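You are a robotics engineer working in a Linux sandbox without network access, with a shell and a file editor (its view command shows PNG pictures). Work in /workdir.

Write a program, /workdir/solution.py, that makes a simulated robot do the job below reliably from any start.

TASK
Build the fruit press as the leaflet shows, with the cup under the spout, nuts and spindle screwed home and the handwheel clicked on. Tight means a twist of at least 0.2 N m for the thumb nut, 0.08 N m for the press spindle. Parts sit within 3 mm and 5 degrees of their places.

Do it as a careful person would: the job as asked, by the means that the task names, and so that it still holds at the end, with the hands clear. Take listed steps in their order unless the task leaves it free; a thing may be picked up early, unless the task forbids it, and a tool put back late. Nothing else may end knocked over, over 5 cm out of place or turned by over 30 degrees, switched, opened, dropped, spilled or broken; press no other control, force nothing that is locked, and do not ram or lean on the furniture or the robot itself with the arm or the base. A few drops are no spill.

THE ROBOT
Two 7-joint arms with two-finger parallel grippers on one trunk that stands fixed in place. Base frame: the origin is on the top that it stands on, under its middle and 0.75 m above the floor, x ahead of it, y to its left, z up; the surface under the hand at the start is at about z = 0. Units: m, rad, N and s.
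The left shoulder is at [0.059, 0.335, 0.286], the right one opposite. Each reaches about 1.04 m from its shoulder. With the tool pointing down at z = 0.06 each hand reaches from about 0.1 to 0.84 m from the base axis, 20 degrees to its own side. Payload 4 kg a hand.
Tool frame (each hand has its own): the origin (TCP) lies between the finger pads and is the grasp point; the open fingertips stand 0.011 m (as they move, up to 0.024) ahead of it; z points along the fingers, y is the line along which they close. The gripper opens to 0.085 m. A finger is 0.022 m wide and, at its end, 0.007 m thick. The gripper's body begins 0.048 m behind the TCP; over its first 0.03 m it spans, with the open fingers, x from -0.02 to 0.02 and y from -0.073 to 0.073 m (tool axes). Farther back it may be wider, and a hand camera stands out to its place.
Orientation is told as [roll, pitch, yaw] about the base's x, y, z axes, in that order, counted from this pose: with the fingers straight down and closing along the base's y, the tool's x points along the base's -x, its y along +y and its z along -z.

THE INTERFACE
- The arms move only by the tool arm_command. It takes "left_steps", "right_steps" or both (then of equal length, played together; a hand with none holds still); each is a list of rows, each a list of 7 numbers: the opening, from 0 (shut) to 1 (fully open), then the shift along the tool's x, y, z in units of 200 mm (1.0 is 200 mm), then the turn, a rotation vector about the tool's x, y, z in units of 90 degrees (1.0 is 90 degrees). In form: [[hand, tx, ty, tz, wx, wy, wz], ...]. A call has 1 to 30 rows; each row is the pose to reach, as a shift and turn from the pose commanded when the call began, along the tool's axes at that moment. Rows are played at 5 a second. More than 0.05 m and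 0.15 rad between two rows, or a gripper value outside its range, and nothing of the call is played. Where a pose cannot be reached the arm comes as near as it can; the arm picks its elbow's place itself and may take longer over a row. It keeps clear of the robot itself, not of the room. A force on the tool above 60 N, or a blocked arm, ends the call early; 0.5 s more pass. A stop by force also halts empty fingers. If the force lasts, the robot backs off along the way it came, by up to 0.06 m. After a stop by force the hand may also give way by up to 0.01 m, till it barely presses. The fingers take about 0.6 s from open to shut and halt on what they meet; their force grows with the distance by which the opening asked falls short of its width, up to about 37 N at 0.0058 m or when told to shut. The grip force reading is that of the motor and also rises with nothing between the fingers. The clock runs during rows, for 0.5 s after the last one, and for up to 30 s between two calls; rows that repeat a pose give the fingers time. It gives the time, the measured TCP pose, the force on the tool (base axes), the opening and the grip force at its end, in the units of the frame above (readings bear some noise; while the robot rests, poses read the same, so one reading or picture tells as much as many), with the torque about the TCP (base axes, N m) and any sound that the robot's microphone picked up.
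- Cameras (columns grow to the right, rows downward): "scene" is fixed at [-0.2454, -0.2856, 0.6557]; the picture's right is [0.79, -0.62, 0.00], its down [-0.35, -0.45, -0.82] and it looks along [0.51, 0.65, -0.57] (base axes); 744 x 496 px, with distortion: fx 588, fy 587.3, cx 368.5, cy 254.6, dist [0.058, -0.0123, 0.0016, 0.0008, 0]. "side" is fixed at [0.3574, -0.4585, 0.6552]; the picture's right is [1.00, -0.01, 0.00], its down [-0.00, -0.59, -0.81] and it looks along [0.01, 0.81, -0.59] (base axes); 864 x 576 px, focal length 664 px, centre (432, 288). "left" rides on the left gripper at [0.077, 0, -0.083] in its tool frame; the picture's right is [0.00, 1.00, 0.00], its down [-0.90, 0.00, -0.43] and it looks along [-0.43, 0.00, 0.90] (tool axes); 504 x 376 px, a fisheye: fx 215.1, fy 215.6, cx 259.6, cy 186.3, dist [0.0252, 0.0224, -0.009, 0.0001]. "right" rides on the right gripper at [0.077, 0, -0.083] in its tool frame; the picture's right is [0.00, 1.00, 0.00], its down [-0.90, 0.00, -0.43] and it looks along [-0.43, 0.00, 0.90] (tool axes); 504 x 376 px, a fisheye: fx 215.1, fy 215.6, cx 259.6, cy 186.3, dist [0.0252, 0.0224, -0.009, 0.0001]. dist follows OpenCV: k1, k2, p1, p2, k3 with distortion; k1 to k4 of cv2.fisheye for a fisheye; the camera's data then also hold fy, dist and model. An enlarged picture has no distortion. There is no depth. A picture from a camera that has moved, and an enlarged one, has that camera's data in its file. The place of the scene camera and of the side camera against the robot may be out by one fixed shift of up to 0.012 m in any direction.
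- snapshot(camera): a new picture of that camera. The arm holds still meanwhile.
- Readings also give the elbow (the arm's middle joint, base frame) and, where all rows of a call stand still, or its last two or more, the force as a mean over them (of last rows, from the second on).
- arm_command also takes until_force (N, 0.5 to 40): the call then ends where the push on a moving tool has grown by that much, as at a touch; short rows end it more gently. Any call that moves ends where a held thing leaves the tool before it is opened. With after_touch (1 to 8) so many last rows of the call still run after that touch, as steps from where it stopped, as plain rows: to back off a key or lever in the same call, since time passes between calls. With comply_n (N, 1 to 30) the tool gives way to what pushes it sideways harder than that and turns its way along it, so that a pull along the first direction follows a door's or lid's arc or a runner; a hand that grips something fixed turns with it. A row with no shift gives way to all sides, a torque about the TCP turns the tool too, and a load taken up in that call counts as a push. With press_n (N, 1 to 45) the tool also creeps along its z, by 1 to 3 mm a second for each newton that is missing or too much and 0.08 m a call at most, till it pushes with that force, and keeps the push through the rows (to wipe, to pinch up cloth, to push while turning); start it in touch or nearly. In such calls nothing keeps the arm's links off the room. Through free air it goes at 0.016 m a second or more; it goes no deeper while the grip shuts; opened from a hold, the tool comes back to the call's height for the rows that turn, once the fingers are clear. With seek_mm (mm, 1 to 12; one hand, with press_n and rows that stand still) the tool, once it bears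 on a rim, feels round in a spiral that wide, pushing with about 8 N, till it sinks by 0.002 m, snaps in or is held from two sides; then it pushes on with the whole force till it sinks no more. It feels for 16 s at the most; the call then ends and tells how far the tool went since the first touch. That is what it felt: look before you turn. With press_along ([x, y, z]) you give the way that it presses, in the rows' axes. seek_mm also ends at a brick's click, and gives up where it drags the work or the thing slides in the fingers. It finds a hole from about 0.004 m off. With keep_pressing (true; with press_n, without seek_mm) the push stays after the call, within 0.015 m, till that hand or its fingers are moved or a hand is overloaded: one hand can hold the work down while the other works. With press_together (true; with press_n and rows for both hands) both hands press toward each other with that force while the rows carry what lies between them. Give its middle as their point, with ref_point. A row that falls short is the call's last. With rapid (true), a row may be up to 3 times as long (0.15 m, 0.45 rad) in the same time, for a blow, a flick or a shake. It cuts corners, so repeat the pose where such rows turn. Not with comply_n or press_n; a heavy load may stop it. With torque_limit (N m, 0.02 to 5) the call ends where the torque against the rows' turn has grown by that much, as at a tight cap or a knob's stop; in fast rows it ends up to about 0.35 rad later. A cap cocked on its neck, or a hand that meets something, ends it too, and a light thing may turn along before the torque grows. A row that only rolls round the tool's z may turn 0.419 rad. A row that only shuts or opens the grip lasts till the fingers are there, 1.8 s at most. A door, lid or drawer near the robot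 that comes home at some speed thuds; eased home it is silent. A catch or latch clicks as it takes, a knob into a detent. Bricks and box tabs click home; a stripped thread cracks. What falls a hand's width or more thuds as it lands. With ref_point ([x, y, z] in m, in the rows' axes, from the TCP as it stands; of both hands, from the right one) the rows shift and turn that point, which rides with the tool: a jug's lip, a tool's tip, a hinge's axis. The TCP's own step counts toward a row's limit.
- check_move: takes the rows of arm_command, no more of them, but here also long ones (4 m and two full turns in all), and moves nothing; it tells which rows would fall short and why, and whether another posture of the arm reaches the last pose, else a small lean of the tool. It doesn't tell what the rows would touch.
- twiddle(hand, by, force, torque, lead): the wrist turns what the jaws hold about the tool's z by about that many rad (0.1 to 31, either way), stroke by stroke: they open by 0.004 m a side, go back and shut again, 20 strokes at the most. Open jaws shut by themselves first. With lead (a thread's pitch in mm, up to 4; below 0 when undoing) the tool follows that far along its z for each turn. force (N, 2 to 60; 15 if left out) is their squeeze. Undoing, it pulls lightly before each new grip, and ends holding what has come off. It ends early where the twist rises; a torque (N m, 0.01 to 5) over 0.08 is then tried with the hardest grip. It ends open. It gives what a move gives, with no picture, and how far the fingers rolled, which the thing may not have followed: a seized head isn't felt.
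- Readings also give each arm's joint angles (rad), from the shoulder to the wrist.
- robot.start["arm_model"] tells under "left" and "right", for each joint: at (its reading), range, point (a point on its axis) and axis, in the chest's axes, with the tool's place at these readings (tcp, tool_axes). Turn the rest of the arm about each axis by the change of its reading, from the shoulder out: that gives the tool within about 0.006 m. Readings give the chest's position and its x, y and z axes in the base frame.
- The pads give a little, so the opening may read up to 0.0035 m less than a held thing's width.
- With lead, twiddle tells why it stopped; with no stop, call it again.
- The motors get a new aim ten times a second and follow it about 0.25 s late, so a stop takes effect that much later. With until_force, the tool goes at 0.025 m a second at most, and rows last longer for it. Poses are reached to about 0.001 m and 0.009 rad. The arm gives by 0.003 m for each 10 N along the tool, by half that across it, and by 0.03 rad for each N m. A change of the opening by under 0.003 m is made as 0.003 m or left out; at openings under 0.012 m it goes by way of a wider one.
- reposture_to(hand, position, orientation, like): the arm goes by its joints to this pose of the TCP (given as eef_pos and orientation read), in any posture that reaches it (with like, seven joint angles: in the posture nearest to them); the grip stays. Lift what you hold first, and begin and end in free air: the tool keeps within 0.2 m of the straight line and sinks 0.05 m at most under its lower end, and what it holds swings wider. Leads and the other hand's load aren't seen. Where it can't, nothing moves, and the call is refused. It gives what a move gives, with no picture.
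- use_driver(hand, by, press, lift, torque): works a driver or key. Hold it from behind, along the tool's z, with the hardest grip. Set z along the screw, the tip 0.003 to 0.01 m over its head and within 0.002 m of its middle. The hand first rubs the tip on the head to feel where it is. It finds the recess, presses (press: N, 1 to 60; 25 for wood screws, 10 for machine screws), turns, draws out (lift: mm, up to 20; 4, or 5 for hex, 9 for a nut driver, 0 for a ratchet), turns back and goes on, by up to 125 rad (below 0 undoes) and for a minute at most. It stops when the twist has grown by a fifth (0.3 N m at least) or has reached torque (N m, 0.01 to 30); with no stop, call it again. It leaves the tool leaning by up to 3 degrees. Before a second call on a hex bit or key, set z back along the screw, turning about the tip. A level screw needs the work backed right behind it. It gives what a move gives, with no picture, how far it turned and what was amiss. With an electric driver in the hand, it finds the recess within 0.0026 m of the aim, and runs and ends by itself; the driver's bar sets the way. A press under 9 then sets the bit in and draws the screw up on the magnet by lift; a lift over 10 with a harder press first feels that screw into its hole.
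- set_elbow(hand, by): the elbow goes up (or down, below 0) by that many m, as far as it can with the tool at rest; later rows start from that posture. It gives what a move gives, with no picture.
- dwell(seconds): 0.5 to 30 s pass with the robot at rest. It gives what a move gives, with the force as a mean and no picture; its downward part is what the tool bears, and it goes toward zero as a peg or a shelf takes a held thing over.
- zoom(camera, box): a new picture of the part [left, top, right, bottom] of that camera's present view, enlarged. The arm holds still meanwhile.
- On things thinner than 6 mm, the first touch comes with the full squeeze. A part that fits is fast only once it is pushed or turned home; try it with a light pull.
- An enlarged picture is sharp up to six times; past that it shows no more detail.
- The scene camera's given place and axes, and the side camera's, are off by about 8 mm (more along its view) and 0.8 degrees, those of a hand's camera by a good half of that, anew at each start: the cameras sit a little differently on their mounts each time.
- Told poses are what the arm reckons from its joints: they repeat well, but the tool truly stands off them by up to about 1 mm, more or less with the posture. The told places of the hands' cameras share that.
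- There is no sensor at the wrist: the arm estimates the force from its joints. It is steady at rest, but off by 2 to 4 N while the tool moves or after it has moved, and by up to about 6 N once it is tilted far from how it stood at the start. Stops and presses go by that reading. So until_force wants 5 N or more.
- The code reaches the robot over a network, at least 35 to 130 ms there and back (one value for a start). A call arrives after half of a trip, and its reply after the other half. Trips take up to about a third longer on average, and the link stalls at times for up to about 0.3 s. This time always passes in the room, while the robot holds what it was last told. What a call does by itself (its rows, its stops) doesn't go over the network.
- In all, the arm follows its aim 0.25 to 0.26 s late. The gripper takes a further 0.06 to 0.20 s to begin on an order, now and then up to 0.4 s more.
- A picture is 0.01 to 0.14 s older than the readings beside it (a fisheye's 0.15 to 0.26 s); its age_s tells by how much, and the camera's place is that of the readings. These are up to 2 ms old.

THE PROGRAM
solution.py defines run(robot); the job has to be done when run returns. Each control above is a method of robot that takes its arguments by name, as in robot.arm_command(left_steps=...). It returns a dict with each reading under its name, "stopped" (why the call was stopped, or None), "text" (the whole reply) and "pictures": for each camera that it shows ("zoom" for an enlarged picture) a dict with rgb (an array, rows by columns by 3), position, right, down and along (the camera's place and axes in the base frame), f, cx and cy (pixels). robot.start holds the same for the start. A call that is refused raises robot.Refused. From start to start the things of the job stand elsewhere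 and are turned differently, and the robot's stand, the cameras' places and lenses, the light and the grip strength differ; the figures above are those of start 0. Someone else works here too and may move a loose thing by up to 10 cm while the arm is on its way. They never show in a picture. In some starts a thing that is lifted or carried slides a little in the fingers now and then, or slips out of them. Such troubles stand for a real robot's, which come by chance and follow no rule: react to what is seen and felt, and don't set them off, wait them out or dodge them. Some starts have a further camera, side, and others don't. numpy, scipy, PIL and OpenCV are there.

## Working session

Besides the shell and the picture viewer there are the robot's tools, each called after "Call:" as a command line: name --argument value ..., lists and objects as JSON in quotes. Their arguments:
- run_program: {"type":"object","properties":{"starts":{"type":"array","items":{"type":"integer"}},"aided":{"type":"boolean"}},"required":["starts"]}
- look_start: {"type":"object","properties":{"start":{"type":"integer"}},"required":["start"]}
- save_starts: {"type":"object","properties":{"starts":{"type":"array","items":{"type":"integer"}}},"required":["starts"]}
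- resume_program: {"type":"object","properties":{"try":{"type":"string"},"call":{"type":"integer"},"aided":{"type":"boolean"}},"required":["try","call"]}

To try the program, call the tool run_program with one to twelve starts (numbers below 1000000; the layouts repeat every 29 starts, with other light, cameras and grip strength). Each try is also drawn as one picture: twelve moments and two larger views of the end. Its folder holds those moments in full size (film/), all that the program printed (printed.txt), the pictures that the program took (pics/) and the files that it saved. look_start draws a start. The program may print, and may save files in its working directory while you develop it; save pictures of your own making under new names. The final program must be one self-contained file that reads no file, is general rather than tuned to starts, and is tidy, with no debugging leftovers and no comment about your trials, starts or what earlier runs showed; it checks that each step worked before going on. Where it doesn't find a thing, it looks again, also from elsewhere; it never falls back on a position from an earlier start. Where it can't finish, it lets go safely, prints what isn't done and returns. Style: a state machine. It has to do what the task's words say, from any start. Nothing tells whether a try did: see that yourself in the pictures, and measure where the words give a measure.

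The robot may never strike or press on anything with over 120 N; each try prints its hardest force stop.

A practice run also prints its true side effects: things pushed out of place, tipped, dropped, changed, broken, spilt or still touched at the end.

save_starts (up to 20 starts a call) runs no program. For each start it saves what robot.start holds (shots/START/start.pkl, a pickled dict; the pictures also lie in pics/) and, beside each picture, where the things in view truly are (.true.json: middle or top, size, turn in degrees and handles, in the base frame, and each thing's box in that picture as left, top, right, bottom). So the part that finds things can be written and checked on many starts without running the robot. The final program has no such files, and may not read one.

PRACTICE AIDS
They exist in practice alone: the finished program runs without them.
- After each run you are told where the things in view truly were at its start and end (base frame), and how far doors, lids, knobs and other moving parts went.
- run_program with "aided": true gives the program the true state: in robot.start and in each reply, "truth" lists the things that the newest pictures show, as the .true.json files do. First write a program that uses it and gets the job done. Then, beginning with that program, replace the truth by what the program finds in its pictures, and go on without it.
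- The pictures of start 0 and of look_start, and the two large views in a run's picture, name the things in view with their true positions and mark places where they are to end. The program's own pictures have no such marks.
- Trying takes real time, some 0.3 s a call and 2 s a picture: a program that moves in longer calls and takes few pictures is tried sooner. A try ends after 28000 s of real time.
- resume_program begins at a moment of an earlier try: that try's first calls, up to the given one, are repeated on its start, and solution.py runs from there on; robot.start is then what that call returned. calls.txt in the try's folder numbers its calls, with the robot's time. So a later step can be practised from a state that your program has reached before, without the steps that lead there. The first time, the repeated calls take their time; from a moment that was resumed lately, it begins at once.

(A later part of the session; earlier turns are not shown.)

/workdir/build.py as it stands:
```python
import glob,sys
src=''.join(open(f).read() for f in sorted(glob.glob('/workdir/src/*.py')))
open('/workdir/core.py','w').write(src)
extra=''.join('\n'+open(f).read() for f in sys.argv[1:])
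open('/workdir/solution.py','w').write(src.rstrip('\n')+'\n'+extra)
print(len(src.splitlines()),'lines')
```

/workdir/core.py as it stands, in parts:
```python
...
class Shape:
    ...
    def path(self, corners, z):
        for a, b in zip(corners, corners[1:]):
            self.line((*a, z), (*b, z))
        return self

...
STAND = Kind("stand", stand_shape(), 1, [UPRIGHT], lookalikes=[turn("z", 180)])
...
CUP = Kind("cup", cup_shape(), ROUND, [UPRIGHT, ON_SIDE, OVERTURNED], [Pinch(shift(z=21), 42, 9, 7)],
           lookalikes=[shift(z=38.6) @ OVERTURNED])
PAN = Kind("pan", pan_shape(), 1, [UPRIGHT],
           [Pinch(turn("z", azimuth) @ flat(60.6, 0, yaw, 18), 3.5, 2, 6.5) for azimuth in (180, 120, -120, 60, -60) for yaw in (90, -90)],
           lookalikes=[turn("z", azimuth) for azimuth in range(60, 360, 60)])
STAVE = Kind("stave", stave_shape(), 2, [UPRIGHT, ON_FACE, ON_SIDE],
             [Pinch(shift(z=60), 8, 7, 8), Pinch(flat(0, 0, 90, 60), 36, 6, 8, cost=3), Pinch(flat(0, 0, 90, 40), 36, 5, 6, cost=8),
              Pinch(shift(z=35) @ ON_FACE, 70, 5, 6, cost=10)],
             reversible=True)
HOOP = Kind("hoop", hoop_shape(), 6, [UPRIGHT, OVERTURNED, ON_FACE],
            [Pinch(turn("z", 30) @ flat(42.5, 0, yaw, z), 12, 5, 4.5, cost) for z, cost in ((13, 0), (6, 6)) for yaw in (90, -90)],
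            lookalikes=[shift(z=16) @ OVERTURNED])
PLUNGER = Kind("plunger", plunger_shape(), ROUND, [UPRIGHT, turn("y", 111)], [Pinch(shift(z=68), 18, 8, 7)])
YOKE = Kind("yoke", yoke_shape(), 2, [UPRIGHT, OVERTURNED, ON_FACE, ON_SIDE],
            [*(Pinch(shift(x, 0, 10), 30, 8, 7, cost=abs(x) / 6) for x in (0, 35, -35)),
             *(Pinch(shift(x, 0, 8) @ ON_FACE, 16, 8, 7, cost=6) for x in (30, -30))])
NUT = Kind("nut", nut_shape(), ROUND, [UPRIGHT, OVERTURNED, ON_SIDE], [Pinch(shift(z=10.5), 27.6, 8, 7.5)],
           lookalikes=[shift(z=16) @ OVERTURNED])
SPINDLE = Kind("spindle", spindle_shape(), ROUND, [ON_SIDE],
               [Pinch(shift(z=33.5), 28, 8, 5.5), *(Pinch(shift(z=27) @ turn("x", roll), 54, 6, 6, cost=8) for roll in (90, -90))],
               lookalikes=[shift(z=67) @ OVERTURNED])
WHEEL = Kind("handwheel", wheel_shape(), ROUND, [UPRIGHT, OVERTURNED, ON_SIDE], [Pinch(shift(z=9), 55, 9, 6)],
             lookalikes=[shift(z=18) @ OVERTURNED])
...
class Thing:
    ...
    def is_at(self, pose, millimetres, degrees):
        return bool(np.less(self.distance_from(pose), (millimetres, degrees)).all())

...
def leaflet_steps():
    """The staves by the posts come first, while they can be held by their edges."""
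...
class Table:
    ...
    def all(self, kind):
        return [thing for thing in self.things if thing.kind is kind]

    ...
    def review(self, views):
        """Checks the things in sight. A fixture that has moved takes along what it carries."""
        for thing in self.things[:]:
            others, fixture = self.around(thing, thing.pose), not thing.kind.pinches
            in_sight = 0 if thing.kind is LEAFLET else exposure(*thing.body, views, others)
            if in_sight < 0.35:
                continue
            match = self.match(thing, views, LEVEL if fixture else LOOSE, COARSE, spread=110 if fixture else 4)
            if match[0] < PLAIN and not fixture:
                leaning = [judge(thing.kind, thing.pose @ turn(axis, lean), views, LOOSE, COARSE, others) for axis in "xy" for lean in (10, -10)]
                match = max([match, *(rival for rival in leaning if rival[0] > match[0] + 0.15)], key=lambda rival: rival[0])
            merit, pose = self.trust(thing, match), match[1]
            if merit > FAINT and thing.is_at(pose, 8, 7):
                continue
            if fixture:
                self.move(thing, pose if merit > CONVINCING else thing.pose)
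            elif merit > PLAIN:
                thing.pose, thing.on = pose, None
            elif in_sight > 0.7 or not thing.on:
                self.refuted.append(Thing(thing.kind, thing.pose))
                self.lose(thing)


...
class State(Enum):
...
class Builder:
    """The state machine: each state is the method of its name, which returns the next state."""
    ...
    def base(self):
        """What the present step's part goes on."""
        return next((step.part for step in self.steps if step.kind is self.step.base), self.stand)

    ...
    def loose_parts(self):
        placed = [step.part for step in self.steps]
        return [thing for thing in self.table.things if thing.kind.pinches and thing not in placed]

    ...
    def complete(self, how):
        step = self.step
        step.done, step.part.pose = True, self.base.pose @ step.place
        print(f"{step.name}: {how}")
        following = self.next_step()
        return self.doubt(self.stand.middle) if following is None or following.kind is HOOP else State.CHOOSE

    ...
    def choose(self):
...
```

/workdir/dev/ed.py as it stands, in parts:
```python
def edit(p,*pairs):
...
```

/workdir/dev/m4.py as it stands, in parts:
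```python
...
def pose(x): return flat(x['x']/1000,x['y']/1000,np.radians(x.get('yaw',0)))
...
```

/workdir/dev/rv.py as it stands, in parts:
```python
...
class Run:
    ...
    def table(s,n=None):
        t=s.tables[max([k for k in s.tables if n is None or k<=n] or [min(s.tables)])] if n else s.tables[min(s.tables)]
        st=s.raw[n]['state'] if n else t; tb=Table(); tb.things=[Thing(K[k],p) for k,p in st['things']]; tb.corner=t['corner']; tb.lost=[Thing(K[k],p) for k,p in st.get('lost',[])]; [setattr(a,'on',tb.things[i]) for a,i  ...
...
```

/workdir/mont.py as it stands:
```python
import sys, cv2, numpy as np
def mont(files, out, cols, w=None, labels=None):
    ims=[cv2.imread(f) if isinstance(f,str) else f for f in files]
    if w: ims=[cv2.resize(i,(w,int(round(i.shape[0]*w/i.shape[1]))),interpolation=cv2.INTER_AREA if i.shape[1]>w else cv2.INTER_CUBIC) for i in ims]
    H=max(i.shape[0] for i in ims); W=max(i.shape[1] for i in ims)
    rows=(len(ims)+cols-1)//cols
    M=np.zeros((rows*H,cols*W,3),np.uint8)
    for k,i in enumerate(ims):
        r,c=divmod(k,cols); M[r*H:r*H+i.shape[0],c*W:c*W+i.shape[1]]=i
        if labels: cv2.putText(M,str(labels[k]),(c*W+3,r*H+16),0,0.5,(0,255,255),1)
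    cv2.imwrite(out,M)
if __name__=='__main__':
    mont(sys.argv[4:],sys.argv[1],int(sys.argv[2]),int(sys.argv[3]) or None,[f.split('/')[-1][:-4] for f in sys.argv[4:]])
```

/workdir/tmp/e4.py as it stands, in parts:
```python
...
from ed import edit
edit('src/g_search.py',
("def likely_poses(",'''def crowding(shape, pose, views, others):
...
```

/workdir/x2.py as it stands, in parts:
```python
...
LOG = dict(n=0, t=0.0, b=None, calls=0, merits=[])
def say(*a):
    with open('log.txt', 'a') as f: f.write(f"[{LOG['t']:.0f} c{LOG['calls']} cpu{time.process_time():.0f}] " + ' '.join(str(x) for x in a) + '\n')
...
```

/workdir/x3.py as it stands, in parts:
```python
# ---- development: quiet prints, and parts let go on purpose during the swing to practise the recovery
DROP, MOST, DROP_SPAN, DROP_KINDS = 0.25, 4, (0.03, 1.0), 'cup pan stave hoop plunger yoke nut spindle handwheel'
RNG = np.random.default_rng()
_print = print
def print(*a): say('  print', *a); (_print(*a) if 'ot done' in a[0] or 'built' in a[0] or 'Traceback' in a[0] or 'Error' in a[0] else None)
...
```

```bash
cd /workdir && cat src/d_arms.py src/e_space.py
```

```text
# ----------------------------------------------------------------------------------------- arms

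SHOULDERS = {"left": np.array([60, 330, 285.8]), "right": np.array([60, -330, 285.8])}
JOINT_SIGNS = {"left": np.array([-1, 1, 1, 1, 1, 1, 1]), "right": np.array([1, 1, -1, 1, -1, 1, -1])}
JOINT_LIMITS = np.array([3.054, 2.199, 3.054, 2.531, 3.054, 2.042, 3.054])
UPPER_ARM, FOREARM, WRIST = 420.8, 314.4, 309.5
PARKED = np.array([0.1, 0.05, 0, 0.6, 0, 1.3, 0])
DOWN = np.diag([-1.0, 1.0, -1.0, 1.0])
FULL_OPENING = 85.0


def pointing(yaw, pitch=0.0):
    """Fingers down, camera opposite the yaw's direction; a positive pitch raises the camera."""
    return turn("z", yaw) @ turn("y", pitch) @ DOWN


def bearing(side, pose):
    """The direction of a place from an arm's shoulder."""
    x, y, _ = pose[:3, 3] - SHOULDERS[side]
    return np.degrees(np.arctan2(y, x))


def ball_joint(angles):
    return turn("z", angles[0]) @ turn("y", angles[1]) @ turn("z", angles[2])


def ball_angles(axes):
    return np.array([np.arctan2(axes[1, 2], axes[0, 2]), np.arccos(np.clip(axes[2, 2], -1, 1)), np.arctan2(axes[2, 1], -axes[2, 0])])


def forward(side, joints):
    """The elbow's and the wrist's place and the tool's pose."""
    angles = np.degrees(joints * JOINT_SIGNS[side])
    elbow = frame(SHOULDERS[side]) @ ball_joint(angles[:3]) @ shift(z=UPPER_ARM)
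    wrist = elbow @ turn("y", angles[3]) @ shift(z=FOREARM)
    return elbow[:3, 3], wrist[:3, 3], wrist @ ball_joint(angles[4:] + (0, 0, 180)) @ shift(z=WRIST)


def posture(side, tool, swivel=0.0):
    """Joints for a tool pose, with the elbow swivelled (degrees) from straight up; None if out of range."""
    wrist = tool[:3, 3] - WRIST * tool[:3, 2] - SHOULDERS[side]
    length = norm(wrist)
    cosine = (length**2 - UPPER_ARM**2 - FOREARM**2) / (2 * UPPER_ARM * FOREARM)
    if abs(cosine) > 0.97:
        return None
    bend = np.arccos(cosine)
    lean = np.arccos(wrist[2] / length) - np.arctan2(FOREARM * np.sin(bend), UPPER_ARM + FOREARM * cosine)
    bearing = np.arctan2(wrist[1], wrist[0])
    shoulder = np.array([bearing, lean, 0.0])
    upper = ball_joint(np.degrees(shoulder))
    if swivel:
        upper = twist(np.r_[0, 0, 0, np.radians(swivel) * wrist / length]) @ upper
        shoulder = ball_angles(upper)
        if abs(shoulder[2]) > np.pi / 2:
            shoulder = wrap(shoulder * (1, -1, 1) + (np.pi, 0, np.pi), 2 * np.pi)
    hand = ball_angles((upper @ turn("y", np.degrees(bend))).T @ tool @ turn("z", 180))
    joints = np.r_[shoulder, bend, hand] * JOINT_SIGNS[side]
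    return joints if (abs(joints) < JOINT_LIMITS - 0.03).all() else None


def swivel_of(side, joints):
    elbow, wrist, _ = forward(side, joints)
    line, upper = wrist - SHOULDERS[side], elbow - SHOULDERS[side]
    aside = np.cross(line, (0, 0, 1))
    return np.degrees(np.arctan2(upper @ aside, upper @ np.cross(aside, line) / norm(line)))


class Setback(Exception):
    """Something did not go as planned."""


class Slipped(Setback):
    """The held part has left the fingers."""


class Hand:
    """One arm with its gripper and camera."""

    def __init__(self, robot, side):
        self.robot, self.side = robot, side
        self.lens = Lens(robot.start["pictures"][side])
        self.read(robot.start)
        self.aim, self.opening = self.tool, min(self.gap, FULL_OPENING)
        self.held_width = None

    def read(self, reply):
        def reading(name):
            return np.array(reply[f"{self.side}_{name}"], float)

        axes = Rotation.from_euler("xyz", reading("orientation")).as_matrix()
        self.tool = frame(1000 * reading("eef_pos"), axes) @ DOWN
        self.joints, self.gap = reading("joint angles"), 1000 * float(reading("finger_gap"))
        self.reply = reply

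    def holds(self, width):
        return max(width - 5, width / 2) < self.gap < width + 5

    def call(self, control, **arguments):
        """Works a control; afterwards the aim is where the tool is. Returns whether a stop that was asked for came."""
        self.read(getattr(self.robot, control)(**arguments))
        self.aim, stopped = self.tool, self.reply["stopped"]
        if self.held_width and (not self.holds(self.held_width) or "left the tool" in (stopped or "")):
            raise Slipped("the part slipped out of the fingers")
        if stopped and not {"until_force", "seek_mm", "torque"} & set(arguments):
            raise Setback(stopped)
        return bool(stopped)

    def play(self, poses, **options):
        """Plays one row for each pose."""
        steps = [untwist(inv(self.aim) @ pose) / np.repeat([200, np.pi / 2], 3) for pose in poses]
        rows = [[self.opening / FULL_OPENING, *map(float, step)] for step in steps]
        stopped = self.call("arm_command", **{f"{self.side}_steps": rows}, **options)
        if not stopped and "press_n" not in options:
            self.aim = poses[-1]
        return stopped

    def move(self, goal, pace=30.0, settle=2, **options):
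        """Goes straight to a pose, by about pace mm a row."""
        start, way = self.aim, untwist(inv(self.aim) @ goal)
        count = int(max(norm(way[:3]) / pace, norm(way[3:]) / 0.13)) + 1
        poses = [start @ twist(way * k / count) for k in range(1, count + 1)] + [goal] * settle
        return any(self.play(poses[first:first + 30], **options) for first in range(0, len(poses), 30))

    def feel(self, goal, force=12.0, pace=5.0):
        """Goes slowly to a pose; returns whether it touched something on the way."""
        return self.move(goal, pace, until_force=force)

    def home_in(self, goal):
        """Goes to a pose near by, and takes up what the joints' friction leaves over."""
        for _ in range(5):
            miss = untwist(inv(self.tool) @ goal)
            if norm(miss[:3]) < 0.35 and norm(miss[3:]) < 0.005:
                break
            if norm(miss[:3]) < 6:
                self.move(self.aim @ twist(miss))
            elif self.feel(self.aim @ twist(miss)):
                raise Setback("the hand touched something on its way")

    def rise(self, height):
        self.move(raised(self.aim, height), pace=12)

    def set_opening(self, opening):
        self.opening, self.held_width = float(np.clip(opening, 0, FULL_OPENING)), None
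        if abs(self.gap - self.opening) > 1.5:
            self.play([self.aim] * 3)

    def swing(self, joints, halvings=2):
        """Goes by the joints to a posture; a way that the robot refuses is cut up, and a short piece is gone straight."""
        tool = forward(self.side, joints)[2]
        angles = Rotation.from_matrix((tool @ DOWN)[:3, :3]).as_euler("xyz")
        try:
            self.call("reposture_to", hand=self.side, position=(tool[:3, 3] / 1000).tolist(), orientation=angles.tolist(), like=joints.tolist())
        except self.robot.Refused:
            if halvings:
                self.swing((self.joints + joints) / 2, halvings - 1)
                self.swing(joints, halvings - 1)
            else:
                self.move(tool)
        self.aim = tool

    def zoom(self, box):
        return View(self.robot.zoom(camera=self.side, box=box)["pictures"]["zoom"], self.lens, self.tool[:3, 3], self.gap)

    def look(self, point, radius):
        """An enlarged picture of the ball around a point."""
        ray = apply(inv(self.tool @ self.lens.mount), point)
        return self.zoom(self.lens.box_around(ray, np.arctan2(radius, norm(ray))))

    def look_about(self):
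        """Six enlarged pictures that cover what lies beyond the fingers."""
        middle = int(self.lens.data["cx"])
        return [self.zoom([middle + left, top, middle + left + 120, top + 120]) for left in (-170, -60, 50) for top in (0, 110)]
# ----------------------------------------------------------------------------------- free space

MAP_ORIGIN, MAP_CELL, MAP_SIZE = np.array([-160.0, -900.0]), 2.5, (400, 780)
MAST = np.array([0, 0, 90.0]), np.array([-210, 0, 900.0])
CLAMP = Shape().rod(52, 0, 80).prism(rectangle(-120, 72, -32, 32), 0, 108)
COLUMNS = Shape().rod(45, 0, 330, SHOULDERS["left"][:2]).rod(45, 0, 330, SHOULDERS["right"][:2])


def cells_of(points):
    """Row and column of the map's cell under each point."""
    cells = np.rint((points[..., :2] - MAP_ORIGIN) / MAP_CELL).astype(int)
    return cells[..., 0].clip(0, MAP_SIZE[0] - 1), cells[..., 1].clip(0, MAP_SIZE[1] - 1)


def height_map(things):
    """The height of the highest solid over each cell."""
    heights = np.zeros(MAP_SIZE, np.float32)
    solids = [apply(pose, vertices) for shape, pose in things for vertices, _ in shape.solids]
    for vertices in sorted(solids, key=lambda solid: solid[:, 2].max()):
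        hull = cv2.convexHull(np.column_stack(cells_of(vertices)[::-1]).astype(np.int32))
        cv2.fillConvexPoly(heights, hull, float(vertices[:, 2].max()))
    return heights


def hand_skin(gap):
    return np.r_[gripper_shape(float(round(gap))).skin, CAMERA_BODY.skin]


def links(side, joints):
    """The arm's column, upper arm, forearm and wrist, each as two ends and a radius."""
    elbow, wrist, tool = forward(side, joints)
    shoulder = SHOULDERS[side]
    return [(shoulder * (1, 1, 0), shoulder, 52), (shoulder, elbow, 60), (elbow, wrist, 56), (wrist, apply(tool, (0, 0, -150)), 48)]


class Space:
    """The room that one arm has: among the things on the table, the walls, the mast and the other arm."""

    LAYER, CEILING, AMPLE = 4.0, 360.0, 60.0

    def __init__(self, heights, corner, postures):
        self.corner, self.postures = corner, postures
        layers, taken, beside = [], None, None
        for z in np.arange(0, self.CEILING, self.LAYER):
            if taken is None or (taken != (heights > z + 1)).any():
                taken = heights > z + 1
                beside = cv2.distanceTransform(np.uint8(~taken), cv2.DIST_L2, 5)
                beside = np.uint8(np.clip(beside - 0.5, 0, self.AMPLE / MAP_CELL) * MAP_CELL)
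            layers.append(np.minimum(beside, layers[-1] + np.uint8(self.LAYER)) if layers else beside)
        self.field = np.array(layers)

    def distances(self, points):
        """From each point to the nearest thing or wall."""
        layer = (points[..., 2] / self.LAYER).astype(int).clip(0, len(self.field) - 1)
        found = self.field[(layer, *cells_of(points))].astype(float)
        return np.minimum(found, (self.corner - points[..., :2]).min(-1))

    def around(self, points):
        """The room around a body; below zero by how much of it is inside something."""
        distances = self.distances(points)
        return distances.min() - 0.2 * (distances <= 0).sum()

    def for_posture(self, side, joints, skin):
        """The room around an arm whose hand has this skin."""
        own, other = links(side, joints), [link for name in SHOULDERS if name != side for link in links(name, self.postures[name])]
        points = apply(forward(side, joints)[2], skin)
        rooms = [self.around(points), 3 * points[:, 2].min() + 12]
        spine = np.concatenate([np.linspace(a, b, 7) for a, b, _ in own[1:]])
        radii = np.repeat([radius for _, _, radius in own[1:]], 7)
        rooms.append((self.corner - spine[1:, :2] - radii[1:, None]).min())
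        rooms.append((self.distances(spine[7:]) - radii[7:]).min() + 25)
        for a, b, radius in [*other, (*MAST, 25)]:
            rooms.append((distance_to_segment(spine, a, b) - radii).min() - radius)
        for a, b, radius in [*other, (*MAST, 25), *own[:2]]:
            rooms.append(distance_to_segment(points[::9], a, b).min() - radius)
        return min(rooms)

    def reach(self, side, tool, skin):
        """The posture with most room and ease for a tool pose, and that room; None if there is none."""
        options = []
        for swivel in (0, 20, -20, 40, -40):
            joints = posture(side, tool, swivel)
            if joints is not None:
                options.append((joints, self.for_posture(side, joints, skin)))
                if not swivel and options[0][1] > 8 and strain(joints) < 1:
                    break
        return max(options, key=lambda option: min(option[1], 15) - strain(option[0]), default=None)

    def passable(self, side, start, end, skin, margin):
        """Whether the way between two postures has the margin, or near its ends at least the room that they have."""
        count = int(norm((end - start) * (700, 600, 400, 500, 300, 330, 130)) / 14) + 2
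        ends = [self.for_posture(side, joints, skin) - 1 for joints in (start, end)]
        for k in np.random.default_rng(0).permutation(count - 1) + 1:
            needed = min(margin, ends[0] + 1.5 * (k - 1), ends[1] + 1.5 * (count - k - 1))
            if self.for_posture(side, start + (end - start) * k / count, skin) < needed:
                return False
        return True

    def routes(self, side, start, end, skin):
        """Ways from one posture to another, short and roomy ones first: a straight rise, then postures to swing through.

        The last posture may lie straight above the end.
        """
        @functools.lru_cache(maxsize=None)
        def room(joints):
            return self.for_posture(side, np.array(joints), skin)

        def stations(joints):
            tool, swivel = forward(side, joints)[2], swivel_of(side, joints)
            found = [(0, [joints])]
            for height in (50, 100, 160, 230):
                lifted = posture(side, raised(tool, height), swivel)
                if lifted is None or abs(lifted - found[-1][1][0]).max() > 0.7:
                    break
                found.append((height, [lifted]))
            found = [(height, path) for height, path in found if not height or room(tuple(path[0])) > 3]
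            drawn_up = [np.r_[joints[0], lean, 0, bend, 0, wrist, joints[6]] for lean, bend, wrist in ((0.15, 1.25, 1.74), (0.3, 0.7, 1.6))]
            return found + [(height, [*path, high]) for height, path in found for high in drawn_up]

        @functools.lru_cache(maxsize=None)
        def clear(a, b, margin):
            return self.passable(side, np.array(a), np.array(b), skin, margin)

        found = [(rise, [*up, *down[::-1]], (rise + drop) / 400) for rise, up in stations(start) for drop, down in stations(end)]
        found.sort(key=lambda way: way[2] + abs(np.diff(way[1], axis=0)).max(1).sum() + 0.4 * len(way[1]))
        for margin in (28, 12, 3):
            for rise, path, _ in found:
                stops = [*map(tuple, path)]
                if all(room(stop) > margin for stop in stops[1:-1]) and all(clear(a, b, margin) for a, b in zip(stops, stops[1:])):
                    yield rise, path[1:]


def strain(joints):
    """A cost for joints near their limits, an elbow that is swung out, and a stretched elbow or wrist."""
    slack = np.array([0.45, 0.2, 0.3, 0.2, 0.3, 0.2, 0.6])
    near_limits = (np.clip(1 - (JOINT_LIMITS - abs(joints)) / slack, 0, None) ** 2).sum()
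    return 6 * near_limits + 3 * abs(joints[2]) + 4 * max(0.5 - joints[3], 0) + 6 * max(0.35 - abs(joints[5]), 0)
```

```bash
cd /workdir && cat dev/rev.py dev/rv.py dev/ed.py dev/sum.sh dev/ev.sh dev/lg.sh; ls runs | tail -20; df -h /workdir | tail -1
```

```text
# rev.py RUN:index,index ... : reviews offline (index into the run's reviews); prints what changes
import sys,time; sys.path.insert(0,'/workdir/dev')
from rv import *
import core
from multiprocessing import Pool
def reviews(r):
    out=[]
    for l in open(folder(r)+'/log.txt'):
        if ' REVIEW ' in l: p=np.array(l.split('[')[-1].strip(' ]\n').split(),float)
        if ' views ' in l: out.append((eval(l.split('views')[1]),p))
    return out
def job(a):
    r,(ns,point)=a; R=Run(r); tb=R.table(ns[-1]); views=[R.view(n) for n in ns]; before={t:(t.pose,t.on) for t in tb.things}; t0=time.process_time(); out=[]
    adopt=tb.adopt
    def ad(thing,m):
        m=sorted(m,key=lambda m:-m[0]); out.append(f"adopt {thing.kind.name} {m[0][0]:.2f} {show(m[0][1]).round().astype(int).tolist()} next {[round(float(k),2) for k,p in m if norm(apply(p,thing.kind.shape.centre)-apply(m[0][1],thing.kind.shape.centre))>15][:2]}"); return adopt(thing,m)
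    tb.adopt=ad
    tb.review(views)
    for t,(p,on) in before.items():
        if t in tb.lost: out.append(f'LOST {t.kind.name}')
        elif not np.allclose(p,t.pose): out.append(f'MOVED {t.kind.name} %.0f/%.0f'%t.distance_from(p))
    if FIND:
        for t in tb.lost[:]:
            if t.kind.pinches: tb.find(t,views,point,210)
    return f'{r} v{ns[-1]} {time.process_time()-t0:.0f}s '+'; '.join(out)
if __name__=='__main__':
    FIND='-n' not in sys.argv; jobs=[]
    for a in sys.argv[1:]:
        if a=='-n': continue
        r,_,k=a.partition(':'); vs=reviews(r); jobs+=[(r,v) for i,v in enumerate(vs) if not k or str(i) in k.split(',') or f'v{v[0][-1]}' in k.split(',')]
    with Pool(2) as p:
        for s in p.imap(job,jobs): print(s,flush=True)
"""helpers for looking at logged runs"""
import sys,pickle,glob,os; sys.path.insert(0,'/workdir'); sys.path.insert(0,'/workdir/dev')
from core import *
from mont import mont
np.set_printoptions(precision=2,suppress=True,linewidth=200)
K={k.name:k for k in (STAND,LEAFLET,RACK,HOLDER,CUP,PAN,STAVE,HOOP,PLUNGER,YOKE,NUT,SPINDLE,WHEEL)}
def folder(r): return r if os.path.isdir(r) else sorted(glob.glob(f'/workdir/runs/*{r}'))[-1]
def show(T): return np.r_[T[:3,3],np.degrees(Rotation.from_matrix(T[:3,:3]).as_euler('xyz'))]
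class Run:
    def __init__(s,r):
        s.dir=folder(r); s.raw={}
        with open(s.dir+'/views.pkl','rb') as f:
            while True:
                try: d=pickle.load(f); s.raw[d['n']]=d
                except EOFError: break
        s.tables={int(os.path.basename(f)[5:-4]):pickle.load(open(f,'rb')) for f in glob.glob(s.dir+'/table*.pkl')}
        t=s.tables[min(s.tables)]; s.L={h:Lens(t['lens'][h]) for h in t['lens']}
        for h in s.L: s.L[h].error=t['err'][h]
    def view(s,n):
        d=s.raw[n]; v=View.__new__(View); v.tool,v.gap,v.focal,v.middle,v.lens=d['tool'],d['gap'],d['focal'],d['middle'],s.L[d['side']]; v.rgb=cv2.imdecode(d['png'],1); v.side=d['side']; return v
    def table(s,n=None):
        t=s.tables[max([k for k in s.tables if n is None or k<=n] or [min(s.tables)])] if n else s.tables[min(s.tables)]
        st=s.raw[n]['state'] if n else t; tb=Table(); tb.things=[Thing(K[k],p) for k,p in st['things']]; tb.corner=t['corner']; tb.lost=[Thing(K[k],p) for k,p in st.get('lost',[])]; [setattr(a,'on',tb.things[i]) for a,i in zip(tb.things,st.get('on',[])) if i is not None]; tb.clutter=t['clutter'].astype(np.float32); return tb
PAL=np.uint8([dict(wood=(120,170,210),oak=(30,80,150),grey=(160,160,160),green=(40,140,40),red=(0,0,220),brass=(0,220,220),blue=(220,60,0))[t[0]] for t in TINTS])
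def tintpic(v): return PAL[v.tints]
def bgr(v): return np.ascontiguousarray(v.rgb[...,::-1])
def draw(v,items,others=(),reach=1):
    im=bgr(v).copy()
    for shape,pose in items:
        oth=[o for o in [*others,*items,v.gripper] if o[1] is not pose]
        m=Matches(v,shape,pose,reach,oth); ok=m.agreeing(pose)
        for u,k in zip(v.project(apply(pose,m.points)),ok): cv2.circle(im,tuple(int(a) for a in np.round(u*16)),14,(0,255,0) if k else (255,0,255),-1,cv2.LINE_AA,4)
    return im
if __name__=='__main__':
    # rv.py RUN n n n ... : logged overlays (or raw views); prefix t for tints
    R=Run(sys.argv[1]); ims=[]
    for a in sys.argv[2:]:
        n=int(a.lstrip('tr')); f=f'{R.dir}/v{n:03d}.jpg'
        ims.append(tintpic(R.view(n)) if a[0]=='t' else cv2.imread(f) if os.path.exists(f) and a[0]!='r' else bgr(R.view(n)))
    mont(ims,'/workdir/tmp/m.png',min(len(ims),3 if len(ims)<10 else 4),None if len(ims)<10 else 378,sys.argv[2:])
def mappic(tb):
    h=height_map([t.body for t in tb.things]); c=tb.clutter
    im=np.zeros((*MAP_SIZE,3),np.uint8); im[...,1]=np.where(h>0,70+h*.7,0).clip(0,255); im[...,2]=np.where(c>0,70+c,0).clip(0,255); im[...,0]=(c>200)*200
    r,q=cells_of(tb.corner); im[r]=255; im[:,q]=255
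    return im[::-1,::-1][20:370,30:780].copy()
def edit(p,*pairs):
    p='/workdir/'+p; s=open(p).read()
    for old,new in pairs:
        if isinstance(old,tuple):
            a=s.index(old[0]); b=s.index(old[1],a) if old[1] else len(s); s=s[:a]+new+s[b:]
        else:
            assert s.count(old)==1,(p,old,s.count(old)); s=s.replace(old,new)
    open(p,'w').write(s)
#!/bin/bash
# sum.sh RUNPREFIX : anomalies per start
for d in /workdir/runs/$1*; do echo "== $(basename $d) $(grep END $d/log.txt | cut -c1-24)"; 
awk '/ plan /{k=$5; n[k]++; if(n[k]>1||/RELAY/) printf "%s plan %s#%d %s%s; ",$1,k,n[k],$6,(/RELAY/?" RELAY":"")}
/EXC|REFUSED|FAIL|SEEK|INJECT|Error|SEARCH/{s=$0; gsub(/ +/," ",s); sub(/ c[0-9]+ cpu[0-9]+\]/,"",s); sub(/ d \[.*/,"",s); printf "%s; ",substr(s,1,90)}
/ adopt / && $1!=first && first!=""{printf "%s adopt %s %s %s; ",$1,$5,$6,$7} /TAKE_STOCK/{first=$1}
/ (measure|held|base) .* OK 0\.[5]/{printf "%s %s %s %s; ",$4,$5,$6,$8}' $d/log.txt | cut -c1-${2:-900}; echo; done
#!/bin/bash
# ev.sh RUN [from-pattern] [lines]: the main events after a pattern
awk -v p="${2:-INJECT}" '$0~p{on=1} on' /workdir/runs/*$1/log.txt | grep -E "INJECT|EXC|adopt|plan |FAIL|REFUSED|SEEK|SEARCH|REVIEW|views|stop .*limit|blocked|Error" | grep -v "print" | sed -E 's/ c[0-9]+ cpu/ /; s/ +/ /g; s/-0\. /0 /g; s/ 0\. / 0 /g; s/\.[0-9]( |\])/\1/g; s/ d \[[^]]*\]//; s/\. / /g' | cut -c1-${4:-150} | head -${3:-30}
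#!/bin/bash
# lg.sh RUN pattern [before] [after] [count]
grep -m ${5:-1} -B ${3:-10} -A ${4:-5} -E "$2" /workdir/runs/*$1/log.txt | sed -E 's/ cpu[0-9]+\]/]/; s/ +/ /g; s/-0\. /0 /g; s/ 0\. / 0 /g; s/stop arm_command stopped in //; s/the force on the tool changed by as much as was asked.*heard/TOUCH/' | cut -c1-190
028_start6
028_start7
028_start8
029_start11
029_start12
029_start5
030_start11
030_start13
030_start14
030_start15
030_start16
030_start17
030_start18
030_start5
031_start0
031_start13
031_start19
031_start2
031_start3
031_start9
/dev/vda        252G  4.2G   77G   6% /
```

```bash
cd /workdir && export OMP_NUM_THREADS=1 OPENCV_FOR_THREADS_NUM=1 && python3 - <<'E'
import sys; sys.path.insert(0,'dev')
from ed import edit
edit('src/g_search.py',("thing.is_at(pose, 8, 7):","thing.is_at(pose, 8, max(7, 300 / thing.kind.shape.radius)):"))
E
python3 build.py x2.py x3.py && python3 -c "
from core import *
for k in (CUP,PAN,STAVE,HOOP,PLUNGER,YOKE,NUT,SPINDLE,WHEEL): print(k.name, round(k.shape.radius), round(max(7,300/k.shape.radius),1))
" && time python3 dev/rev.py -n 030_start5 030_start11 030_start13 030_start14 030_start15 030_start16 030_start17 030_start18 031_start9:v149 031_start2:v110,v126
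```

```text
2053 lines
cup 29 10.5
pan 76 7
stave 40 7.6
hoop 57 7
plunger 51 7
yoke 101 7
nut 16 18.8
spindle 26 11.4
handwheel 29 10.4
030_start5 v115 2s 
030_start5 v134 5s 
030_start5 v237 4s 
030_start11 v123 3s 
030_start11 v142 3s 
030_start11 v241 4s 
030_start13 v114 4s 
030_start13 v122 1s LOST hoop
030_start13 v141 4s 
030_start13 v235 2s 
030_start14 v115 2s 
030_start14 v136 3s 
030_start14 v230 2s 
030_start15 v121 3s 
030_start15 v140 4s 
030_start15 v179 1s LOST nut
030_start15 v239 2s 
030_start16 v61 1s 
030_start16 v121 3s 
030_start16 v140 5s 
030_start16 v234 3s 
030_start17 v115 2s 
030_start17 v134 3s 
030_start17 v233 2s 
030_start18 v127 3s 
030_start18 v146 2s 
030_start18 v240 2s 
031_start9 v149 3s 
031_start2 v110 4s MOVED stave 5/10
031_start2 v126 3s MOVED stave 4/9
real	0m43.811s
user	1m24.839s
sys	0m0.707s
```

```bash
cd /workdir && export OMP_NUM_THREADS=1 OPENCV_FOR_THREADS_NUM=1 && ls dev && cat > dev/pl.py <<'E'
# pl.py RUN[:n] ... : plays the plan offline from a logged table
import sys,time; sys.path.insert(0,'/workdir/dev')
from rv import *
from multiprocessing import Pool
def play(tb,limit=40):
    b=Builder.__new__(Builder); b.table=tb; b.steps=leaflet_steps(); b.stand=tb.all(STAND)[0]; b.doubts=[]; b.searches=99; b.transfer=None; out=[]
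    b.doubt=lambda p: State.CHOOSE
    import builtins, core; core.print=lambda *a: None
    for s in b.steps:
        b.step=s; place=b.base.pose@s.place
        p=next((p for p in b.loose_parts() if p.kind is s.kind and p.on and p.is_at(place,4,6)),None)
        if p: s.part,s.done=p,True
    for _ in range(limit):
        try: r=b.choose()
        except Setback as e: out.append('SETBACK '+str(e)); break
        if r is State.FINISH: break
        if r is State.APPROACH:
            t=b.transfer; lean=lambda P: round(np.degrees(np.arccos(min(1,-(P@t.grip)[2,2]))))
            out.append(f"{b.part.kind.name} {t.side[0]} {t.cost:.0f} w{t.pinch.width:g} {lean(t.source)}/{lean(t.goal)}"+('' if t.final else ' RELAY'))
            b.part.pose=t.goal; b.part.on=None
        if r in (State.SCREW,State.PRESS): b.complete('')
    return out
def job(a):
    r,_,n=a.partition(':'); t0=time.process_time(); out=play(Run(r).table(int(n) if n else None))
    return f'{a} {time.process_time()-t0:.0f}s: '+'; '.join(out)
if __name__=='__main__':
    with Pool(2) as p:
        for s in p.imap(job,sys.argv[1:]): print(s,flush=True)
E
time python3 dev/pl.py 030_start5 030_start11 030_start13 030_start14; for r in 030_start5 030_start11; do grep " plan " runs/$r/log.txt | awk '{printf "%s %s %s w%s %s/%s; ",$6,substr($7,1,1),$9,$11,$13,$14}'; echo; done
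```

```text
__pycache__
absent.py
ba.py
c1.py
cal0.py
cal1.py
cal2.py
chk.py
cmp.py
col.py
col2.py
d1.py
d2.py
ed.py
ev.sh
f1.py
face.py
fix5.pkl
lay.py
lg.sh
m1.py
m2.py
m3.py
m4.py
m5.py
nf.py
nv.py
p1.py
re1.py
rev.py
rv.py
s0.py
s1.py
s2.py
s3.py
s4.py
s5.py
s6.py
s7.py
s8.py
s9.py
scanv.py
sum.sh
surv.py
sv.py
t1.py
t2.py
t3.py
t4.py
t5.py
t6.py
t7.py
vis0.py
cup r 0.3 w42 0/0; pan l 0.8 w3.5 0/0; stave r 3.5 w36 0/0; stave r 3.4 w36 0/0; stave l 0.6 w8 0/0; stave l 0.8 w8 0/0; stave l 0.8 w8 0/0; stave l 0.6 w8 0/0; hoop r 8.1 w12 0/0; plunger r 0.1 w18 0/0; yoke l 0.4 w30 0/0; nut r 0.1 w27.6 0/0; nut r 0.0 w27.6 0/0; spindle r 20.5 w28 18/18; spindle r 14.9 w28 30/60; handwheel r 0.0 w55 0/0; 
cup l 1.5 w42 0/0; pan l 0.7 w3.5 0/0; stave l 3.6 w36 0/0; stave l 4.1 w36 0/0; stave l 3.2 w8 12/12; stave l 1.0 w8 0/0; stave l 1.3 w8 0/0; stave l 1.2 w8 0/0; hoop l 8.4 w12 0/0; plunger l 0.2 w18 0/0; yoke l 5.8 w30 12/12; nut r 4.7 w27.6 24/24; nut l 0.2 w27.6 0/0; spindle r 15.7 w28 6/6; spindle r 11.8 w28 30/60; handwheel l 0.4 w55 0/0; multiprocessing.pool.RemoteTraceback: 
"""
Traceback (most recent call last):
  File "/workdir/dev/pl.py", line 24, in job
    r,_,n=a.partition(':'); t0=time.process_time(); out=play(Run(r).table(int(n) if n else None))
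                                                        ~~~~^^^^^^^^^^^^^^^^^^^^^^^^^^^^^^^^^^^^^
  File "/workdir/dev/pl.py", line 10, in play
    b.step=s; place=b.base.pose@s.place
                    ^^^^^^^^^^^
AttributeError: 'NoneType' object has no attribute 'pose'
"""

The above exception was the direct cause of the following exception:

Traceback (most recent call last):
  File "/workdir/dev/pl.py", line 28, in <module>
    for s in p.imap(job,sys.argv[1:]): print(s,flush=True)
             ~~~~~~^^^^^^^^^^^^^^^^^^
AttributeError: 'NoneType' object has no attribute 'pose'

real	0m0.495s
user	0m0.449s
sys	0m0.101s
```

```bash
cd /workdir && dev/ev.sh 031_start9 "INJECT yoke" 16; echo; dev/ev.sh 031_start13 "INJECT" 30
```

```text
bash: dev/ev.sh: Permission denied
bash: dev/ev.sh: Permission denied
```

```bash
cd /workdir && export OMP_NUM_THREADS=1 OPENCV_FOR_THREADS_NUM=1 && chmod +x dev/*.sh && python3 - <<'E'
import sys; sys.path.insert(0,'dev')
from ed import edit
edit('dev/pl.py',("        b.step=s; place=b.base.pose@s.place\n","        b.step=s\n        if b.base is None: break\n        place=b.base.pose@s.place\n"))
E
time python3 dev/pl.py 030_start5 030_start11 030_start13 030_start14
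```

```text
030_start5 12s: cup r 0 w42 0/0; pan l 1 w3.5 0/0; stave r 3 w36 0/0; stave r 3 w36 0/0; stave l 1 w8 0/0; stave l 1 w8 0/0; stave l 1 w8 0/0; stave l 1 w8 0/0; hoop r 8 w12 0/0; plunger r 0 w18 0/0; yoke l 0 w30 0/0; nut r 0 w27.6 0/0; nut r 0 w27.6 0/0; spindle r 20 w28 18/18 RELAY; spindle r 12 w28 30/60; handwheel r 0 w55 0/0
030_start11 12s: cup l 2 w42 0/0; pan l 1 w3.5 0/0; stave l 4 w36 0/0; stave l 4 w36 0/0; stave l 3 w8 12/12; stave l 1 w8 0/0; stave l 1 w8 0/0; stave l 2 w8 0/0; hoop l 8 w12 0/0; plunger l 0 w18 0/0; yoke l 6 w30 12/12; nut r 5 w27.6 24/24; nut l 0 w27.6 0/0; spindle r 16 w28 6/6 RELAY; spindle r 12 w28 30/60; handwheel l 0 w55 0/0
030_start13 10s: cup r 2 w42 12/12; pan r 1 w3.5 0/0; stave l 4 w36 12/12; stave r 3 w36 0/0; stave r 0 w8 0/0; stave l 0 w8 0/0; stave l 1 w8 0/0; stave l 1 w8 0/0; hoop r 9 w12 12/12; plunger r 0 w18 0/0; yoke r 6 w30 0/0; nut r 0 w27.6 0/0; nut r 0 w27.6 0/0; spindle r 12 w28 30/60; handwheel r 0 w55 0/0
030_start14 8s: cup l 1 w42 0/0; pan l 1 w3.5 0/0; stave r 3 w36 0/0; stave r 3 w36 0/0; stave l 0 w8 0/0; stave l 0 w8 0/0; stave l 0 w8 0/0; stave l 1 w8 0/0; hoop r 9 w12 0/0; plunger r 0 w18 0/0; yoke r 0 w30 0/0; nut r 0 w27.6 0/0; nut l 0 w27.6 0/0; spindle r 11 w28 42/48; handwheel l 0 w55 0/0
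real	0m23.577s
user	0m42.595s
sys	0m0.193s
```

```bash
cd /workdir && bash dev/ev.sh 031_start9 "INJECT yoke" 16; echo; bash dev/ev.sh 031_start13 "INJECT" 30
```

```text
[928 127] INJECT yoke 0.58 [296 -49 191 -0 0 98]
[932 127] EXC Slipped injected
[934 127] REVIEW yoke left [296 -49 90 ]
[965 129] views [144, 145, 146]
[965 235] adopt True yoke 0.81 [ 219 -28 18 -179 -0 -82] next ['0.71', '0.71']
[965 237] EXC Setback no hand can take the yoke to its place
[965 237] REVIEW yoke right [219 -28 25 ]
[1024 239] views [147, 148, 149]
[1024 243] EXC Setback no hand can take the yoke to its place
[1024 243] REVIEW yoke right [219 -28 25 ]
[1058 245] views [150, 151, 152]
[1058 250] v152 many stave FAIL 0.49 -> [350 -66 64 -3 -0 -48]
[1058 253] EXC Setback no hand can take the yoke to its place
[1058 253] REVIEW yoke right [219 -28 25 ]
[1095 255] views [153, 154, 155]
[1095 259] EXC Setback no hand can take the yoke to its place

[581 92] INJECT stave 0.32 [289 -89 159 -0 -0 79]
[584 92] EXC Slipped injected
[586 92] REVIEW stave 6 left [289 -89 25 ]
[607 94] views [107, 108, 109]
[607 192] adopt True stave 0.77 [189 -85 8 88 21 137] next ['0.77', '0.68']
[607 222] plan stave_6 stave right cost 17 w 8 lean 36 36 RELAY [357 97 64 0 0 178] [ 357 262 0 0 0 -150 ]
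[685 225] plan stave_2 stave right cost 17 w 8 lean 36 36 [ 357 262 0 0 0 -149] [357 97 64 0 0 178]
[728 262] plan stave_6 stave right cost 21 w 8 lean 36 36 RELAY [357 96 64 0 0 -1] [ 357 261 0 0 0 -150 ]
[814 266] plan stave_2 stave right cost 21 w 8 lean 36 36 [ 359 262 0 0 0 -149] [357 96 64 0 0 -1]
[878 306] plan stave_6 stave right cost 21 w 8 lean 36 36 RELAY [357 97 64 0 0 178] [ 357 262 0 0 0 -150.]
[953 309] plan stave_2 stave right cost 21 w 8 lean 36 36 [ 357 262 0 0 0 -149] [357 97 64 0 0 178]
[1000 343] plan stave_6 stave right cost 21 w 8 lean 36 36 RELAY [357 96 64 0 0 178] [ 357 261 0 0 0 -150 ]
[1065 347] plan stave_2 stave right cost 21 w 8 lean 36 36 [ 358 261 0 0 0 -150] [357 96 64 0 0 178]
[1096 376] plan stave_6 stave right cost 21 w 8 lean 36 36 RELAY [357 96 64 0 0 178] [ 357 261 0 0 0 -150 ]
[1154 379] plan stave_2 stave right cost 21 w 8 lean 36 36 [ 358 261 0 0 0 -150] [357 96 64 0 0 178]
[1193 409] plan stave_6 stave right cost 21 w 8 lean 36 36 RELAY [357 95 64 0 0 -1] [ 357 260 0 0 0 -150 ]
[1282 413] plan stave_2 stave right cost 21 w 8 lean 36 36 [ 358 261 0 0 0 -150] [357 95 64 0 0 -1]
[1343 444] plan stave_6 stave right cost 21 w 8 lean 36 36 RELAY [356 95 64 0 0 178] [ 356 260 0 0 0 -150 ]
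[1418 447] plan stave_2 stave right cost 21 w 8 lean 36 36 [ 357 261 0 0 0 -150 ] [356 95 64 0 0 178]
```

```bash
cd /workdir && export OMP_NUM_THREADS=1 OPENCV_FOR_THREADS_NUM=1 && time python3 dev/pl.py 031_start9:147 031_start13:110
```

```text
031_start9:147 8s: yoke r 30 w30 48/42 RELAY; yoke l 12 w30 54/36; nut r 2 w27.6 12/12; nut r 3 w27.6 12/12; spindle r 24 w54 15/15 RELAY; spindle l 12 w28 30/60; handwheel r 3 w55 12/12
031_start13:110 25s: stave l 53 w70 26/42 RELAY; stave l 16 w8 42/48 RELAY; stave l 2 w8 0/0; hoop r 11 w12 12/12; plunger l 0 w18 0/0; yoke r 6 w30 0/0; nut r 0 w27.6 0/0; nut r 0 w27.6 0/0; spindle r 12 w28 30/60; handwheel r 0 w55 0/0
real	0m25.841s
user	0m33.260s
sys	0m0.200s
```

```bash
cd /workdir && export OMP_NUM_THREADS=1 OPENCV_FOR_THREADS_NUM=1 && cat >> x3.py <<'E'
_choose = Builder.choose
def choose(s):
    if s.setbacks > 11 or LOG['t'] > 2900 or time.process_time() > 1100: say('  ABORT'); _print('ABORT'); return State.FINISH
    return _choose(s)
Builder.choose = choose
E
sed -i 's/^DROP, MOST, DROP_SPAN, DROP_KINDS = 0.25/DROP, MOST, DROP_SPAN, DROP_KINDS = 0.0/' x3.py && python3 build.py x2.py x3.py && rm -rf runs/028_* runs/029_*
```

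```text
2053 lines
```

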